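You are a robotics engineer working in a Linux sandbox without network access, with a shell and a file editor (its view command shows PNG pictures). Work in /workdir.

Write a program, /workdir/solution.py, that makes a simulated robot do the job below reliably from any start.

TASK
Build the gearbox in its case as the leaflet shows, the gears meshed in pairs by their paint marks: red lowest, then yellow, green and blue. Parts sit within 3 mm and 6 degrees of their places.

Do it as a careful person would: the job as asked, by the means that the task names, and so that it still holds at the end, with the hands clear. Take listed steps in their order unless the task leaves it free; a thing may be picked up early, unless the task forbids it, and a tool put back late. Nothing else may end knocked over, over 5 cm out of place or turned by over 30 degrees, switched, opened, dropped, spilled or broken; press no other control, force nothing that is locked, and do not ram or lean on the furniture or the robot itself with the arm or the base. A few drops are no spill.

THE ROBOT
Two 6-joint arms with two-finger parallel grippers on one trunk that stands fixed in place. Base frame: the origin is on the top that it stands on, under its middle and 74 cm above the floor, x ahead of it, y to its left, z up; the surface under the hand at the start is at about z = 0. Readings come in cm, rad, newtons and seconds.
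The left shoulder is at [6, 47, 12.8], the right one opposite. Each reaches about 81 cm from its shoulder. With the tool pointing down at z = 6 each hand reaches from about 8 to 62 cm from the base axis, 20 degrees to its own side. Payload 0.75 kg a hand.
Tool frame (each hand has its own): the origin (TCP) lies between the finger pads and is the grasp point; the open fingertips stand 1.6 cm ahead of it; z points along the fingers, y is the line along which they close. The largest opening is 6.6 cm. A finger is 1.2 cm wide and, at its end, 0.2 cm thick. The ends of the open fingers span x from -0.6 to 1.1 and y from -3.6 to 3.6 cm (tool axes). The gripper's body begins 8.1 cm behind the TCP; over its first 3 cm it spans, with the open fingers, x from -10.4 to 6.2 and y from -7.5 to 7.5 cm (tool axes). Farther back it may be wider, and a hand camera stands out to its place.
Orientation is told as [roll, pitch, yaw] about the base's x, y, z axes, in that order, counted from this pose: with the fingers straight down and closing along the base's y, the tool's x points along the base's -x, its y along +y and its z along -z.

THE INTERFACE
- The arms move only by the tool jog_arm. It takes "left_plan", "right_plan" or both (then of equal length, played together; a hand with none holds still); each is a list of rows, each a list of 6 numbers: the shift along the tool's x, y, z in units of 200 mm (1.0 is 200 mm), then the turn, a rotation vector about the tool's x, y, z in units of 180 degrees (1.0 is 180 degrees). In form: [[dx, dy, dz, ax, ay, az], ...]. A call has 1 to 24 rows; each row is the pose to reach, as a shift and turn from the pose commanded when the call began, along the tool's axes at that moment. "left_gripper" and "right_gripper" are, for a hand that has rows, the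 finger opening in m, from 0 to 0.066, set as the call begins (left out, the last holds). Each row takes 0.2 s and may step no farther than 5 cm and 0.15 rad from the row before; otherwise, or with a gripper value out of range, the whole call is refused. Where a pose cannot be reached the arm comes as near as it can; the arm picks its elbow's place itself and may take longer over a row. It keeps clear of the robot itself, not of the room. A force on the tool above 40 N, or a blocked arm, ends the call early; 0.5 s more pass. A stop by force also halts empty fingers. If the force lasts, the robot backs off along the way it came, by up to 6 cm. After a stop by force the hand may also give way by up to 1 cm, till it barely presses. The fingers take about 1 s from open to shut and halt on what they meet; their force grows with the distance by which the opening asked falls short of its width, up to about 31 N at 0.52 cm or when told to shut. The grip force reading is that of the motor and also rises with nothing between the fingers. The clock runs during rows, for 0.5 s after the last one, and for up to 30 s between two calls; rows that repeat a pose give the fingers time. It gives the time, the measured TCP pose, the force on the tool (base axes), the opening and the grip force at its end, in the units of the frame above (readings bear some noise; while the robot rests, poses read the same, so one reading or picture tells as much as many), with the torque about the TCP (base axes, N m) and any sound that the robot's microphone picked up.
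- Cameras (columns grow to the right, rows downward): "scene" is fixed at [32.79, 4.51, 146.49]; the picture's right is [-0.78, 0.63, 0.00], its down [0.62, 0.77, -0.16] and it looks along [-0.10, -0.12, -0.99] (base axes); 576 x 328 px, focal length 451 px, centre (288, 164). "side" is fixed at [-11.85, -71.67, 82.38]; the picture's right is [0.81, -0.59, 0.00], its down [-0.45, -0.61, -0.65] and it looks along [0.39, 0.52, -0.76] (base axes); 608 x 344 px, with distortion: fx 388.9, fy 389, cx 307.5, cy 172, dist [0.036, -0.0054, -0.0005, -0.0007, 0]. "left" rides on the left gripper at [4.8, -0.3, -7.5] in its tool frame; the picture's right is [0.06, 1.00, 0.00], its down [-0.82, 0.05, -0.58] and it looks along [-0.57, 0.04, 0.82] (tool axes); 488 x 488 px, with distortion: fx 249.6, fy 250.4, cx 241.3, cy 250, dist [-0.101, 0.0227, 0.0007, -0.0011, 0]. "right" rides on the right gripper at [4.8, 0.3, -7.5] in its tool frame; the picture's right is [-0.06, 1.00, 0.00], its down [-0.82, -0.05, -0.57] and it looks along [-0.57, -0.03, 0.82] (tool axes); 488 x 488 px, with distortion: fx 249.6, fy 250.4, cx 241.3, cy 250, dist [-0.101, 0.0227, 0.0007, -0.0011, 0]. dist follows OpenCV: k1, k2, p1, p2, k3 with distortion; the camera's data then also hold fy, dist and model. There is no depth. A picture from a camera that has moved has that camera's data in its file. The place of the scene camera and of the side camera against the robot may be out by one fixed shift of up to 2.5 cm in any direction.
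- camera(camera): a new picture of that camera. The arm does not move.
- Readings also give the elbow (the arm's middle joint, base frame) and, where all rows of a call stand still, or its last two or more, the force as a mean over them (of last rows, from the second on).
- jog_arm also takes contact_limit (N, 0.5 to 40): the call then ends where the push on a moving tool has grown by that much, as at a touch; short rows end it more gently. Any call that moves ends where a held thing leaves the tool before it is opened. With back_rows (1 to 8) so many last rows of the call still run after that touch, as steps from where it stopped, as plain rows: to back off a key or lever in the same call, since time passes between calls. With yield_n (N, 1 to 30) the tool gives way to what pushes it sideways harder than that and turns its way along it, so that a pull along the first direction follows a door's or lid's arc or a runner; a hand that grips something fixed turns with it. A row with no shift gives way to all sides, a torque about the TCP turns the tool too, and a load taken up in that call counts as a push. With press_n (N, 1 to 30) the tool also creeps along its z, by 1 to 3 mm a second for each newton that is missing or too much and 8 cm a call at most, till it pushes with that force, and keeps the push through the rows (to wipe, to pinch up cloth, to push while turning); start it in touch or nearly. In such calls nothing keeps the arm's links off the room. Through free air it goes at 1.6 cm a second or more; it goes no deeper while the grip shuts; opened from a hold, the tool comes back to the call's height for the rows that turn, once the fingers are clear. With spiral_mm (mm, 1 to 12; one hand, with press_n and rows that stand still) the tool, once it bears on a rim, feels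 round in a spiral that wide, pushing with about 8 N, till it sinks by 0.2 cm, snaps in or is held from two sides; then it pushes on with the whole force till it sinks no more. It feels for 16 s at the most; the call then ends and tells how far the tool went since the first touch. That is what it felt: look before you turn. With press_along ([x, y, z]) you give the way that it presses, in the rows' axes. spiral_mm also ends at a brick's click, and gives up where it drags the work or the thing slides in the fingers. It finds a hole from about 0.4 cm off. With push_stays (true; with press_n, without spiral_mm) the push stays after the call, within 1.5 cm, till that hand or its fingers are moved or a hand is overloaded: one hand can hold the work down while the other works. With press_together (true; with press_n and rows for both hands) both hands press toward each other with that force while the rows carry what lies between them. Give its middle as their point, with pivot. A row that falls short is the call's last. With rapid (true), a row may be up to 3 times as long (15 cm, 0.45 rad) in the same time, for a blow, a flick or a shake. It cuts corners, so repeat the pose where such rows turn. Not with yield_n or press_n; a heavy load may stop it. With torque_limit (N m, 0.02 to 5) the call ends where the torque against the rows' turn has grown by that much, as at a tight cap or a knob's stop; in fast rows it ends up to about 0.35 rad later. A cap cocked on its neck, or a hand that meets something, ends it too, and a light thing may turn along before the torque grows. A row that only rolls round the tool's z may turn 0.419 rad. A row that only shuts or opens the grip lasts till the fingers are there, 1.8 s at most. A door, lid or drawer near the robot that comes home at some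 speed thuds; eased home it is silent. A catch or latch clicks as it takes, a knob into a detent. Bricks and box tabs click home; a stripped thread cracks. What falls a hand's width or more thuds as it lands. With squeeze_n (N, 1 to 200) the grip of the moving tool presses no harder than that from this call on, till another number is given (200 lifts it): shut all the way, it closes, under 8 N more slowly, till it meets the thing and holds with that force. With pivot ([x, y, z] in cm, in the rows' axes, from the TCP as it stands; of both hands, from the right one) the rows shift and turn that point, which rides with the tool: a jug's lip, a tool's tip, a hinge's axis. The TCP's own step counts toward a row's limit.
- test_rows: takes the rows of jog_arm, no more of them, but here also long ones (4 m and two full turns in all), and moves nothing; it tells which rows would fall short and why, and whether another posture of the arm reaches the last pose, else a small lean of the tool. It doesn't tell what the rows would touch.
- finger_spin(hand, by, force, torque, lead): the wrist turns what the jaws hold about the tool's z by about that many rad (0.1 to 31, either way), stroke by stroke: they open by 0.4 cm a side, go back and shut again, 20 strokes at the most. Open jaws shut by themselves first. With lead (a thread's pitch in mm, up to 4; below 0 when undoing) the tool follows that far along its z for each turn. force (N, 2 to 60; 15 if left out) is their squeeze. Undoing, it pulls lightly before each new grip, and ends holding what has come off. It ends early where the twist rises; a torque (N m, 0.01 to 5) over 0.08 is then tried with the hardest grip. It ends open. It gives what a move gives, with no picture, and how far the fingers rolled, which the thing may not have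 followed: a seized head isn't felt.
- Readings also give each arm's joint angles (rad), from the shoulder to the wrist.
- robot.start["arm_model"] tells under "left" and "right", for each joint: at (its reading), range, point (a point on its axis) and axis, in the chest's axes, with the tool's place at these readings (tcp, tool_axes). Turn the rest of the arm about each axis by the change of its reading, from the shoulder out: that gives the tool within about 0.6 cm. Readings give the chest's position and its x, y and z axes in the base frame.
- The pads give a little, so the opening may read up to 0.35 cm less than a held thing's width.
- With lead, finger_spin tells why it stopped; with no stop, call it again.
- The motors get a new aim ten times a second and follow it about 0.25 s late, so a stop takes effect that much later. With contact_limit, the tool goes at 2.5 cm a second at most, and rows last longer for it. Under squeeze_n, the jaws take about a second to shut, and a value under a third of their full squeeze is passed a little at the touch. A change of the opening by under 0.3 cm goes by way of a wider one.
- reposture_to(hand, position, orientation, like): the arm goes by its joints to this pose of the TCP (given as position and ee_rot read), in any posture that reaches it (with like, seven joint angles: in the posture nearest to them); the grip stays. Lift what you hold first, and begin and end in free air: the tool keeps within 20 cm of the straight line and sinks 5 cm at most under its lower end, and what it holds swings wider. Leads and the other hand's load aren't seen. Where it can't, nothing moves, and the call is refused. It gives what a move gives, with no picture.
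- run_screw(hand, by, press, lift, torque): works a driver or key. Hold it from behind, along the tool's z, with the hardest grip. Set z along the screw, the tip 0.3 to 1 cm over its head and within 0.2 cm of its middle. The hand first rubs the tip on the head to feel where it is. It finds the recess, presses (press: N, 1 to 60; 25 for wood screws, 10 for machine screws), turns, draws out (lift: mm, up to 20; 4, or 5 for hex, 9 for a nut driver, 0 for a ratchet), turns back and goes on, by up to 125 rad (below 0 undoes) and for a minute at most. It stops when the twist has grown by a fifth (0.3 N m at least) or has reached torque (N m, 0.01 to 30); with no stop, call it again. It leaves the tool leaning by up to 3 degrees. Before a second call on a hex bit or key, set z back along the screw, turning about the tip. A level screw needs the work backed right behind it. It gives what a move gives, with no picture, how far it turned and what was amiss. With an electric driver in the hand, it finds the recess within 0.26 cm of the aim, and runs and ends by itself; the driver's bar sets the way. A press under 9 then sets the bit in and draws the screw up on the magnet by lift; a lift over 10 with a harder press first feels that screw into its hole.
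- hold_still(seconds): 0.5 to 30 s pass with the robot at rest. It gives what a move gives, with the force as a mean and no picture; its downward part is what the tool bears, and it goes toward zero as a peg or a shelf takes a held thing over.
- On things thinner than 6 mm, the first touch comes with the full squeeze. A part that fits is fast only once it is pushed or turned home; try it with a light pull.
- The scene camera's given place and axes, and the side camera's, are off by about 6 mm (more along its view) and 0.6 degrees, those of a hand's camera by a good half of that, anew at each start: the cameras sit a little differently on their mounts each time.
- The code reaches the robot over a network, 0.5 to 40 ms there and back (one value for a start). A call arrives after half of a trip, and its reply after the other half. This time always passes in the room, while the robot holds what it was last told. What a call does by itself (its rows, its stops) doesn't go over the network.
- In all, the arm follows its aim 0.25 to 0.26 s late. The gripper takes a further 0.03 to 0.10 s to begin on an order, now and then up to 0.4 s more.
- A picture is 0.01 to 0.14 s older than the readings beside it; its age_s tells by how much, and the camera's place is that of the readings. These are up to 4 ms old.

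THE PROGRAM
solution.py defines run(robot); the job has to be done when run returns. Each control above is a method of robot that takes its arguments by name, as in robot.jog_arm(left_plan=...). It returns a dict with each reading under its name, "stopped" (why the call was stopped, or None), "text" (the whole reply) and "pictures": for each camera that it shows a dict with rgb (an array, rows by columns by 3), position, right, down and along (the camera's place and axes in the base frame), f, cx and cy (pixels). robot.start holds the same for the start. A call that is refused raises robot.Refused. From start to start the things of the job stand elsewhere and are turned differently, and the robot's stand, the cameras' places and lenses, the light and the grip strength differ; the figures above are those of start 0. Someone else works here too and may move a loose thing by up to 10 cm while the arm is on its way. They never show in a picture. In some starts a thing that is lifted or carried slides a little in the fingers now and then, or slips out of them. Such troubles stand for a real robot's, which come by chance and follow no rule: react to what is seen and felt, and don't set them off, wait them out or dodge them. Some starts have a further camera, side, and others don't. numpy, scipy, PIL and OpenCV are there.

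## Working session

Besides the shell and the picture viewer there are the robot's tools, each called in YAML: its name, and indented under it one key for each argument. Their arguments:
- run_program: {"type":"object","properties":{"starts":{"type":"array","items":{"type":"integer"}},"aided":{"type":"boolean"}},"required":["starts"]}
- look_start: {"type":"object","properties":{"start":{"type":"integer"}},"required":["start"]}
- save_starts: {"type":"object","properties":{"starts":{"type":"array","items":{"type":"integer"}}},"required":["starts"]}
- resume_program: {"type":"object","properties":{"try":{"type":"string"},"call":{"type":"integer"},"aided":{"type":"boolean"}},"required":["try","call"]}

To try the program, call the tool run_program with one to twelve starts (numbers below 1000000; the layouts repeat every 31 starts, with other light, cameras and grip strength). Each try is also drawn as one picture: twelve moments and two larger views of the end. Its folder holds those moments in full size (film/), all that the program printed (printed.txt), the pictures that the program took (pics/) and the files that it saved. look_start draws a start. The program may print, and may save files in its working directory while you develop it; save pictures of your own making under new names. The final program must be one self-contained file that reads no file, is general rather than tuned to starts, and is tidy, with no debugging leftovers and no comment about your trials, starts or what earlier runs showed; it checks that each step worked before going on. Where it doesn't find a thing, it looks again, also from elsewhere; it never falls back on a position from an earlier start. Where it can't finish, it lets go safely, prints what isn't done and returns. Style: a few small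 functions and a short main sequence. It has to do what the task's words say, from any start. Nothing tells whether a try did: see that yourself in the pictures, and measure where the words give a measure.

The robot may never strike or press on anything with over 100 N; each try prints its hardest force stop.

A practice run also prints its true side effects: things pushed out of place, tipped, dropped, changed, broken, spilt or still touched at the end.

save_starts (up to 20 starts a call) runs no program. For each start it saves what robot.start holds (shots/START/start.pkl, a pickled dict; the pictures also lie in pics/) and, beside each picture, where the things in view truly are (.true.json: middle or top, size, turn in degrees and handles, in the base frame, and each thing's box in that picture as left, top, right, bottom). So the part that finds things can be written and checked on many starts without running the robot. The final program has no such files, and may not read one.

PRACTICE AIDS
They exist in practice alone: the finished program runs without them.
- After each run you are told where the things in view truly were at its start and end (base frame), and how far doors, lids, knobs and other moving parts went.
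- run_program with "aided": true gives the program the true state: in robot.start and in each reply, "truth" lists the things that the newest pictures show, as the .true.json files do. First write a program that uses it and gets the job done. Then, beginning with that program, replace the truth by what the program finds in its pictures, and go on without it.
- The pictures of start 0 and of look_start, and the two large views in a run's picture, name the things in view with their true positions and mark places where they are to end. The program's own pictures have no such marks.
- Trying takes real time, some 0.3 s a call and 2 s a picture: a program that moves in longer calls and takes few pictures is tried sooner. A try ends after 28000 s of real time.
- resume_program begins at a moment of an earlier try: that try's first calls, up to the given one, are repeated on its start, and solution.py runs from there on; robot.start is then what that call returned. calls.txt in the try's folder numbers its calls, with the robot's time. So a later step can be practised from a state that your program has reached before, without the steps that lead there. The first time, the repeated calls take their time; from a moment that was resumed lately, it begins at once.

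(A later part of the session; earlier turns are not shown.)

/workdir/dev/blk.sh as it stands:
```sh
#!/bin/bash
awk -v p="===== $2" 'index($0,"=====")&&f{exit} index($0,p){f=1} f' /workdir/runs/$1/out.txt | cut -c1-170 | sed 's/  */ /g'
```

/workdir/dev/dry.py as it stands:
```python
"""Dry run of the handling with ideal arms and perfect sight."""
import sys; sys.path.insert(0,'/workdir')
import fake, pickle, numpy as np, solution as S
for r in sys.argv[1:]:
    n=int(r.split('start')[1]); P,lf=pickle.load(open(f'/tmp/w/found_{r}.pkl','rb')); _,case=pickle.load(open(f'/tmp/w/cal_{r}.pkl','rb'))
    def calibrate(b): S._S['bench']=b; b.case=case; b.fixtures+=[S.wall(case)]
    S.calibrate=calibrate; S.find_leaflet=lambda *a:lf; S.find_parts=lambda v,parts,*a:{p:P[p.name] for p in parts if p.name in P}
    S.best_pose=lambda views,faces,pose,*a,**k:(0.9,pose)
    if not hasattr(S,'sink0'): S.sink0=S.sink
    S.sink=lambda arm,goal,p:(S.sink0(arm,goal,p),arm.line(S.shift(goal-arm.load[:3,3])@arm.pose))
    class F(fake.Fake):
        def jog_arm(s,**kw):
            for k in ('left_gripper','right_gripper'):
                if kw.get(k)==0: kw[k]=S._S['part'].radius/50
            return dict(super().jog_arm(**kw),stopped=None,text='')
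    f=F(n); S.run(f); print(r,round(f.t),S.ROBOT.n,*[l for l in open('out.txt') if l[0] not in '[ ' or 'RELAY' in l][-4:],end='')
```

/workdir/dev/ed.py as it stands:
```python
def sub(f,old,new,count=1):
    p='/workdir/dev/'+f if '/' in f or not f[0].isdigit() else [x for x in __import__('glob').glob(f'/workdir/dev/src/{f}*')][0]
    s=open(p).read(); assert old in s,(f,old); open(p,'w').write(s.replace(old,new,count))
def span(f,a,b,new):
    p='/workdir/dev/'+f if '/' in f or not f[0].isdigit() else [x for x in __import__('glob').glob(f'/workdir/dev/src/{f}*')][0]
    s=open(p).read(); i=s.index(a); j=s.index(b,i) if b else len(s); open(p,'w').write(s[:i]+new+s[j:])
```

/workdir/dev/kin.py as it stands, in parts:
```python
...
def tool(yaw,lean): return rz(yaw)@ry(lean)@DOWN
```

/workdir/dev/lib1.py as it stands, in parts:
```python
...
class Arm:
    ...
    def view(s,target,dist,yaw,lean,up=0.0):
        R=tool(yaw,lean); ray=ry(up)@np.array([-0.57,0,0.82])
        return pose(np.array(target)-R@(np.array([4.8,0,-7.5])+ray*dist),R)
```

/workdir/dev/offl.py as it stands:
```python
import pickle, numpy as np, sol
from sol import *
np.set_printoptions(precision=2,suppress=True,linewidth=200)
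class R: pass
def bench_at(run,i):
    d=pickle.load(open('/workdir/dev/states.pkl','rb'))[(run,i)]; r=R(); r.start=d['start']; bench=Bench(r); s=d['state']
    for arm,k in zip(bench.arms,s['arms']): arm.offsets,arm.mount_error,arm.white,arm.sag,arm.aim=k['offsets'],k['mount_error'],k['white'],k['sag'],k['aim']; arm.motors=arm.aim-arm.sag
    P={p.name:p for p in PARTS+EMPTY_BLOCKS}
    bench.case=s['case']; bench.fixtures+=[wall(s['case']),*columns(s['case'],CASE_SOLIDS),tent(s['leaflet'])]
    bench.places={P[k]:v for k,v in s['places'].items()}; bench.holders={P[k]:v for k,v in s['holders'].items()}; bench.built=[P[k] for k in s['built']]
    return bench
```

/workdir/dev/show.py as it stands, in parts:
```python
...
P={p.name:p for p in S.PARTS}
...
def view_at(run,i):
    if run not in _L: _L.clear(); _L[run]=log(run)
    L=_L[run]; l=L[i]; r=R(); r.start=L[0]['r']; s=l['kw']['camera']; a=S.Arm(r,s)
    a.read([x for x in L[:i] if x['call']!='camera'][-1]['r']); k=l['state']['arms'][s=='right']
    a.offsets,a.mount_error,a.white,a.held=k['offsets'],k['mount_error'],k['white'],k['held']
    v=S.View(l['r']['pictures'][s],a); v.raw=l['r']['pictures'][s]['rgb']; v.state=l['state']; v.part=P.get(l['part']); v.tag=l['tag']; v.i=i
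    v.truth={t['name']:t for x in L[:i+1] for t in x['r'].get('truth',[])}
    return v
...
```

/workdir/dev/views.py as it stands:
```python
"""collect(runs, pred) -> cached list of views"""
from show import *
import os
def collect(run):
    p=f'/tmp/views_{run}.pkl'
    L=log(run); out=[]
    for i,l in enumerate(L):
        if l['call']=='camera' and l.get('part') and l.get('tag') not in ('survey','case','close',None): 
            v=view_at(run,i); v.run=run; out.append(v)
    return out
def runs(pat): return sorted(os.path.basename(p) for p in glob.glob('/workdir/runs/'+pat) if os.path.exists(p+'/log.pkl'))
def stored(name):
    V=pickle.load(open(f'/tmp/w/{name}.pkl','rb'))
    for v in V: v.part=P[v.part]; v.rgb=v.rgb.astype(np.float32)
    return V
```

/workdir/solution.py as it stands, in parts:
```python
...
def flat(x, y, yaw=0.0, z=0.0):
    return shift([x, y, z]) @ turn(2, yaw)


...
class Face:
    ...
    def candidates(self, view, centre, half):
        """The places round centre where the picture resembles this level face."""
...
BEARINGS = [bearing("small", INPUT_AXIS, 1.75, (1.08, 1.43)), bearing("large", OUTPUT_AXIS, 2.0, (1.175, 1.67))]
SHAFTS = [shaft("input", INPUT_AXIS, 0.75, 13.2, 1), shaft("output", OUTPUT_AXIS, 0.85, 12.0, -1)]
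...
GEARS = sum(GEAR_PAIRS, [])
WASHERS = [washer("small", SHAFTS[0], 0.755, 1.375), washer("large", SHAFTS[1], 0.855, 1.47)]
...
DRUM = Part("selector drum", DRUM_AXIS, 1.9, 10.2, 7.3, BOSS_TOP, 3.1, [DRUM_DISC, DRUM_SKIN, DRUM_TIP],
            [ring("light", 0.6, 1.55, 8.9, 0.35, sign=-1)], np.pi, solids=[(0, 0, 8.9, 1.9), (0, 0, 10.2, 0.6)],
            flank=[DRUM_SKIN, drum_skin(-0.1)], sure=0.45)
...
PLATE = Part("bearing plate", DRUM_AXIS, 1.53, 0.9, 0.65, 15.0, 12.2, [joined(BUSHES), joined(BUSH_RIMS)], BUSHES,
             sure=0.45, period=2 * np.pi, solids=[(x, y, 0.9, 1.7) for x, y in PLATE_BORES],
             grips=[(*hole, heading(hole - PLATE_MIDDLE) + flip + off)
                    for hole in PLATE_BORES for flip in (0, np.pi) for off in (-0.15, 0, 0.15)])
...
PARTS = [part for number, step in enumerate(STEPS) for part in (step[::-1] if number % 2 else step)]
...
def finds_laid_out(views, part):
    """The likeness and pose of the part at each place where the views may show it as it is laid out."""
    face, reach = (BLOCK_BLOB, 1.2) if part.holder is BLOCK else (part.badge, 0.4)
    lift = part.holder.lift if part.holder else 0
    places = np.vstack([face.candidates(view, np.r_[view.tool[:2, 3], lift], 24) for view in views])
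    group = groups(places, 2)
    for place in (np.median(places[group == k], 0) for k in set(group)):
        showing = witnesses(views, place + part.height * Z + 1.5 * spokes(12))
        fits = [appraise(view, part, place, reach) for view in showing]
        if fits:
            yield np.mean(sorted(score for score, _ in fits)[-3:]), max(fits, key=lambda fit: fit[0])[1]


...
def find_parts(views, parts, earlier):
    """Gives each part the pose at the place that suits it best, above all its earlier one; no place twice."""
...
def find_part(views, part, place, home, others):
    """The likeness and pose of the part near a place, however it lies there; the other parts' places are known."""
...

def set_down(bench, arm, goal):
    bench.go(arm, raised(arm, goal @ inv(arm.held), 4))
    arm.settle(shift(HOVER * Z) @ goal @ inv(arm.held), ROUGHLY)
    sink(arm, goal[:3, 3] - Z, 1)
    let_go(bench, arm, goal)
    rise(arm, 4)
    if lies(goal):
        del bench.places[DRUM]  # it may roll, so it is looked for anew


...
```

View /workdir/pics/a.png

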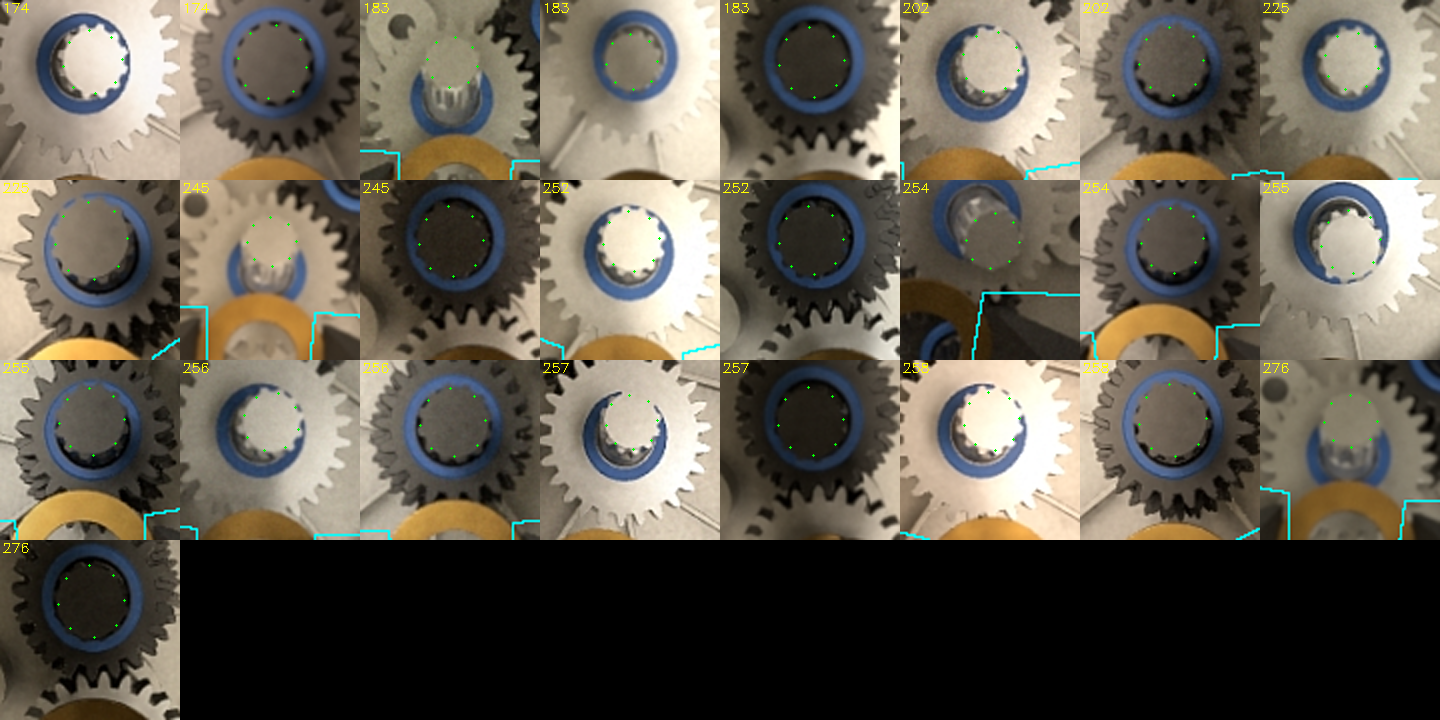

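```bash
cd /workdir/dev; ./blk.sh 041_start256 "red marked output gear" | cut -c1-170; ./blk.sh 041_start256 "yellow marked output gear" | grep -v " see " | cut -c1-170;  ./blk.sh 041_start257 "yellow marked input gear" | grep -v " see " | cut -c1-170
```

```text
[273 439s] ===== red marked output gear T[22.1, -34.6, 0.9] tilt 0 z[0.0, 1.7]
[273 439s] plan right lean 0.5 roll 2.1 cost 1.7 home
 see hover 0.97 [-0.03 -0.24 -0.15] 
[280 452s] settle 2 [0.21 0. 0.12] T[15.6, -37.8, 0.9] tilt 0 z[0.0, 1.7]
 see hover 0.08 [-0.05 -0.39 -0.15] 
The red marked output gear: it is no longer to be seen where it was.
[304 481s] find rog at [ 22.52 -34.75 0. ] 7 0.74 [ 15. -38.2 -0.24] [0. 0. 1.] T[15.6, -37.8, 0.9] tilt 0 z[0.0, 1.7]
[304 481s] plan right lean 0.6 roll 2.0 cost 2.5 home
 see hover 0.97 [ 0.04 -0.14 -0. ] 
[310 499s] settle 1 [-0.05 0.08 -0.02] T[15.6, -37.8, 0.9] tilt 0 z[0.0, 1.7]
 see hover 0.96 [-0. 0.03 0.14] 
[313 502s] settle 1 [0.01 0.07 0.13] T[15.6, -37.8, 0.9] tilt 0 z[0.0, 1.7]
 see hover 0.97 [0.01 0.02 0.01] 
[315 503s] closed 5.88 T[15.6, -37.8, 0.9] tilt 0 z[0.0, 1.7]
 see hover 0.18 [-0.11 -0.01 -0.12] 
 see hover 0.18 [-0.1 -0.02 -0.1 ] [ 0.01 -0.01 0. ]
 see hover 0.97 [-0.57 0.01 -0.35] [ 0.01 -0.71 0. ]
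The red marked output gear: it cannot be put there as it is held.
[318 506s] closed 5.88 T[15.4, -37.8, 4.4] tilt 42 z[0.9, 7.8]
[322 515s] settle 1 [-0.13 0.12 -0.06] T[17.3, -23.1, 2.1] tilt 37 z[-1.1, 5.3]
[328 526s] sink [1.72 1.3 0.93 0.69 0.56] T[17.4, -22.9, 0.9] tilt 0 z[0.0, 1.7]
[330 528s] plan right lean -0.5 roll -1.0 cost 1.3 home
 see hover 0.95 [ 0.46 -0.65 -0.05] 
[335 536s] settle 1 [ 0.07 -0.15 -0.01] T[17.4, -22.9, 0.9] tilt 0 z[0.0, 1.7]
 see hover 0.92 [ 0.01 -0.01 -0.02] 
[338 539s] settle 1 [-0.02 -0.09 0.05] T[17.4, -22.9, 0.9] tilt 0 z[0.0, 1.7]
 see hover 0.91 [-0.03 -0.02 0.01] 
[340 541s] closed 5.88 T[17.4, -22.9, 0.9] tilt 0 z[0.0, 1.7]
 see hover 0.9 [0.05 0. 0.01] 
 see hover 0.91 [0.02 0. 0.04] [0. 0.02 0. ]
 see hover 0.91 [0.01 0. 0.05] [0.01 0.02 0. ]
 see fit 0.92 [ 0.04 0.01 -0.02] 
 see fit 0.93 [-0.04 0.02 0.03] [-0.02 0.01 0. ]
 see fit 0.93 [-0.04 0.01 0.03] [-0.02 0.02 0. ]
[349 558s] settle 4 [0.04 0.02 0.3 ] T[42.0, -2.1, 16.1] tilt 1 z[15.1, 17.0]
[366 592s] sink [9.35 9.1 8.83 8.35 7.57 6.7 5.72 4.86 3.92 3.19 2.27 1.61 0.92 0.35 0.01 0.01] T[42.0, -2.2, 6.1] tilt 1 z[5.1, 7.0]
 see fit 0.64 [-0.05 -0.02 0. ] 
[369 596s] DONE rog T[42.0, -2.2, 6.1] tilt 0 z[5.2, 6.9]
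[369 596s] ===== yellow marked output gear T[46.5, -25.2, 0.9] tilt 0 z[0.0, 1.7]
[369 596s] plan right lean -0.4 roll -0.7 cost 1.1 home
[375 604s] settle 2 [ 0.07 -0.06 0.33] T[46.5, -25.2, 0.9] tilt 0 z[0.0, 1.7]
[378 607s] settle 1 [0.01 0.07 0.02] T[46.5, -25.2, 0.9] tilt 0 z[0.0, 1.7]
[380 609s] closed 5.27 T[46.4, -25.1, 0.9] tilt 0 z[0.0, 1.7]
[388 623s] settle 3 [ 0.01 0.03 -0.19] T[41.9, -2.1, 15.6] tilt 1 z[14.7, 16.5]
[398 643s] sink [7.37 7.05 7.17 7.12 6.58 6.56 6.58 6.58 6.54] T[42.1, -1.7, 14.0] tilt 29 z[11.6, 16.4]
The yellow marked output gear: it is not in the fingers as it should be.
[403 648s] closed 5.27 T[41.9, -1.9, 18.2] tilt 1 z[17.3, 19.1]
[408 658s] settle 2 [0.01 0.06 0.25] T[21.8, -1.9, 2.0] tilt 31 z[-0.5, 4.4]
[414 669s] sink [2.08 1.74 1.41 1.21 1.2 ] T[21.9, -1.5, 0.9] tilt 2 z[-0.1, 1.9]
[416 671s] plan right lean -0.3 roll -0.4 cost 1.1 home
[421 678s] settle 1 [-0.01 -0.08 0.03] T[22.0, -1.5, 0.9] tilt 0 z[0.0, 1.7]
[425 683s] settle 2 [-0.08 -0.04 -0.07] T[22.0, -1.5, 0.9] tilt 0 z[0.0, 1.7]
[427 685s] closed 5.27 T[21.8, -1.4, 0.9] tilt 0 z[0.0, 1.7]
[434 696s] settle 2 [0.05 0.03 0.1 ] T[42.0, -2.1, 15.9] tilt 0 z[15.0, 16.7]
[446 720s] sink [ 7.12 6.6 6.47 5.3 4.42 3.38 2.53 1.9 0.8 0.01 -0.02] T[42.0, -2.1, 7.8] tilt 1 z[6.9, 8.7]
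[449 723s] DONE yog T[42.0, -2.1, 7.8] tilt 0 z[6.9, 8.6]
[353 582s] ===== yellow marked input gear T[18.0, -1.5, 0.9] tilt 0 z[0.0, 1.7]
[353 582s] plan left lean -0.4 roll 0.7 cost 1.5 home
[360 597s] settle 1 [-0.16 0.09 0.18] T[18.0, -1.5, 0.9] tilt 0 z[0.0, 1.7]
[364 602s] settle 2 [ 0.01 -0.06 0.09] T[18.0, -1.5, 0.9] tilt 0 z[0.0, 1.7]
[366 603s] closed 4.04 T[18.0, -1.4, 0.9] tilt 0 z[0.0, 1.7]
The yellow marked input gear: the left arm was stopped (stopped in row 12 (left hand): the held thing left the tool; the commanded pose is now the measured one).
[393 640s] find yig at [25.62 -3.42 0. ] 7 0.76 [27.24 -1.74 2.71] [-0.08 -0.09 0.99] T[27.6, -1.8, 3.6] tilt 8 z[2.4, 4.8]
[393 640s] plan left lean 0.3 roll -2.5 cost 10.4 home
[403 695s] settle 3 [-0.01 -0.05 0.09] T[27.6, -1.8, 3.6] tilt 8 z[2.4, 4.8]
[410 707s] settle 5 [0.36 0.1 0.2 ] T[27.6, -1.8, 3.6] tilt 8 z[2.4, 4.8]
[417 718s] settle 5 [0.34 0.01 0.15] T[27.6, -1.8, 3.6] tilt 8 z[2.4, 4.8]
[424 730s] settle 5 [0.33 0.09 0.15] T[27.6, -1.8, 3.6] tilt 8 z[2.4, 4.8]
[425 731s] closed 4.04 T[27.6, -1.9, 3.6] tilt 8 z[2.4, 4.8]
The yellow marked input gear: the left hand does not reach.
[432 749s] closed 4.03 T[29.4, -3.4, 17.6] tilt 16 z[16.0, 19.3]
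[439 763s] settle 4 [ 0.02 -0.03 0.14] T[26.5, 13.9, 2.0] tilt 1 z[1.1, 2.9]
[445 774s] sink [1.78 1.57 1.09 1.06 1.01] T[26.5, 13.8, 0.9] tilt 0 z[0.0, 1.7]
[447 777s] plan left lean -0.5 roll 0.8 cost 1.5 home
[453 788s] settle 1 [-0.2 -0.11 0.1 ] T[26.5, 13.8, 0.9] tilt 0 z[0.0, 1.7]
[458 795s] settle 3 [-0.05 -0.07 -0.05] T[26.5, 13.8, 0.9] tilt 0 z[0.0, 1.7]
[460 796s] closed 4.04 T[26.6, 13.7, 0.9] tilt 0 z[0.0, 1.7]
[469 813s] settle 4 [-0.06 0.06 -0.15] T[32.0, -2.7, 16.9] tilt 0 z[16.0, 17.7]
[485 845s] sink [ 8.7 8.5 8.01 7.66 7.28 6.21 5.16 4.22 3.24 2.17 1.23 0.84 0.81 -0.06 -0.08] T[32.1, -2.9, 7.8] tilt 0 z[6.9, 8.6]
[488 849s] DONE yig T[32.1, -2.9, 7.8] tilt 0 z[6.9, 8.6]
```

```bash
cd /workdir/dev; cat > /tmp/e4.py <<'E'
import sys; sys.path.insert(0, '/workdir/dev')
from ed import *
sub('50', '''    places = np.vstack([face.candidates(view, np.r_[view.tool[:2, 3], lift], 24) for view in views])
''', '''    places = np.array([place for view in views for place in face.candidates(view, np.r_[view.tool[:2, 3], lift], 24)])
''')
sub('80', '''def set_down(bench, arm, goal):
''', '''def set_down(bench, arm, goal):
    part = arm.part
''')
sub('80', 'del bench.places[DRUM]', 'del bench.places[part]')
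E
python3 /tmp/e4.py; ./build.sh spy.py; cd /tmp/w; for r in 013_start8 013_start5 007_start24; do PYTHONPATH=$PYTHONPATH:/workdir/dev python3 /workdir/dev/dry.py $r 2>&1 | tail -2; done; cd /workdir/dev; cat > x57.py <<'E'
"""edge cases: no views, one view, blank views"""
from views import *
from offl import *
import warnings
run='041_start257'; L=log(run); V=[view_at(run,i) for i,l in enumerate(L) if l.get('tag')=='close'][:3]
st=V[0].state; others={P[k]:v for k,v in st['places'].items() if k in P}
blank=[copy(v) for v in V]
for v in blank: v.rgb=v.rgb*0+100
for name,views in (('none',[]),('one',V[:1]),('blank',blank)):
    for part in (BEARINGS[0],SHAFTS[0],GEARS[1],WASHERS[0],DRUM,PLATE):
        part.may_be_home=True
        print(name,part.name,round(float(find_part(views,part,np.array([25.,-3,0]),st['case']@flat(*part.axis,z=part.seat),others)[0]),2),end=' | ')
    print(len(find_parts(views,PARTS,{})))
E
python3 x57.py; python3 final.py; rm -rf /tmp/src_042; cp -r src /tmp/src_042; cp /workdir/solution.py /tmp/solution_042.py; grep -n "ROBOT\|pickle\|truth\|open(" /workdir/solution.py
```

```text
013_start8 923 638 [579 834s] plan right lean -0.1 roll 1.3 cost 0.3 RELAY
 The gearbox is built.
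013_start5 909 629 The gearbox is built.
007_start24 898 616 The gearbox is built.
none small ball bearing 0.0 | none input shaft 0.0 | none red marked output gear 0.0 | none small shaft washer 0.0 | none selector drum 0.0 | none bearing plate 0.0 | 0
one small ball bearing 0.0 | one input shaft 0.32 | one red marked output gear 0.0 | one small shaft washer 0.0 | one selector drum 0.47 | one bearing plate 0.0 | 3
blank small ball bearing 0.0 | blank input shaft 0.0 | blank red marked output gear 0.0 | blank small shaft washer 0.0 | blank selector drum 0.0 | blank bearing plate 0.0 | 0
unused ['run', '__post_init__']
attrs never read set()
1467 lines; longest 120 ; over 120: 0 over 130: 0
[(17, 'search_outline'), (20, 'install'), (20, 'travel'), (21, 'best_pose'), (21, 'pick'), (23, 'best_move'), (27, 'calibrate'), (29, 'fit')] 149
```

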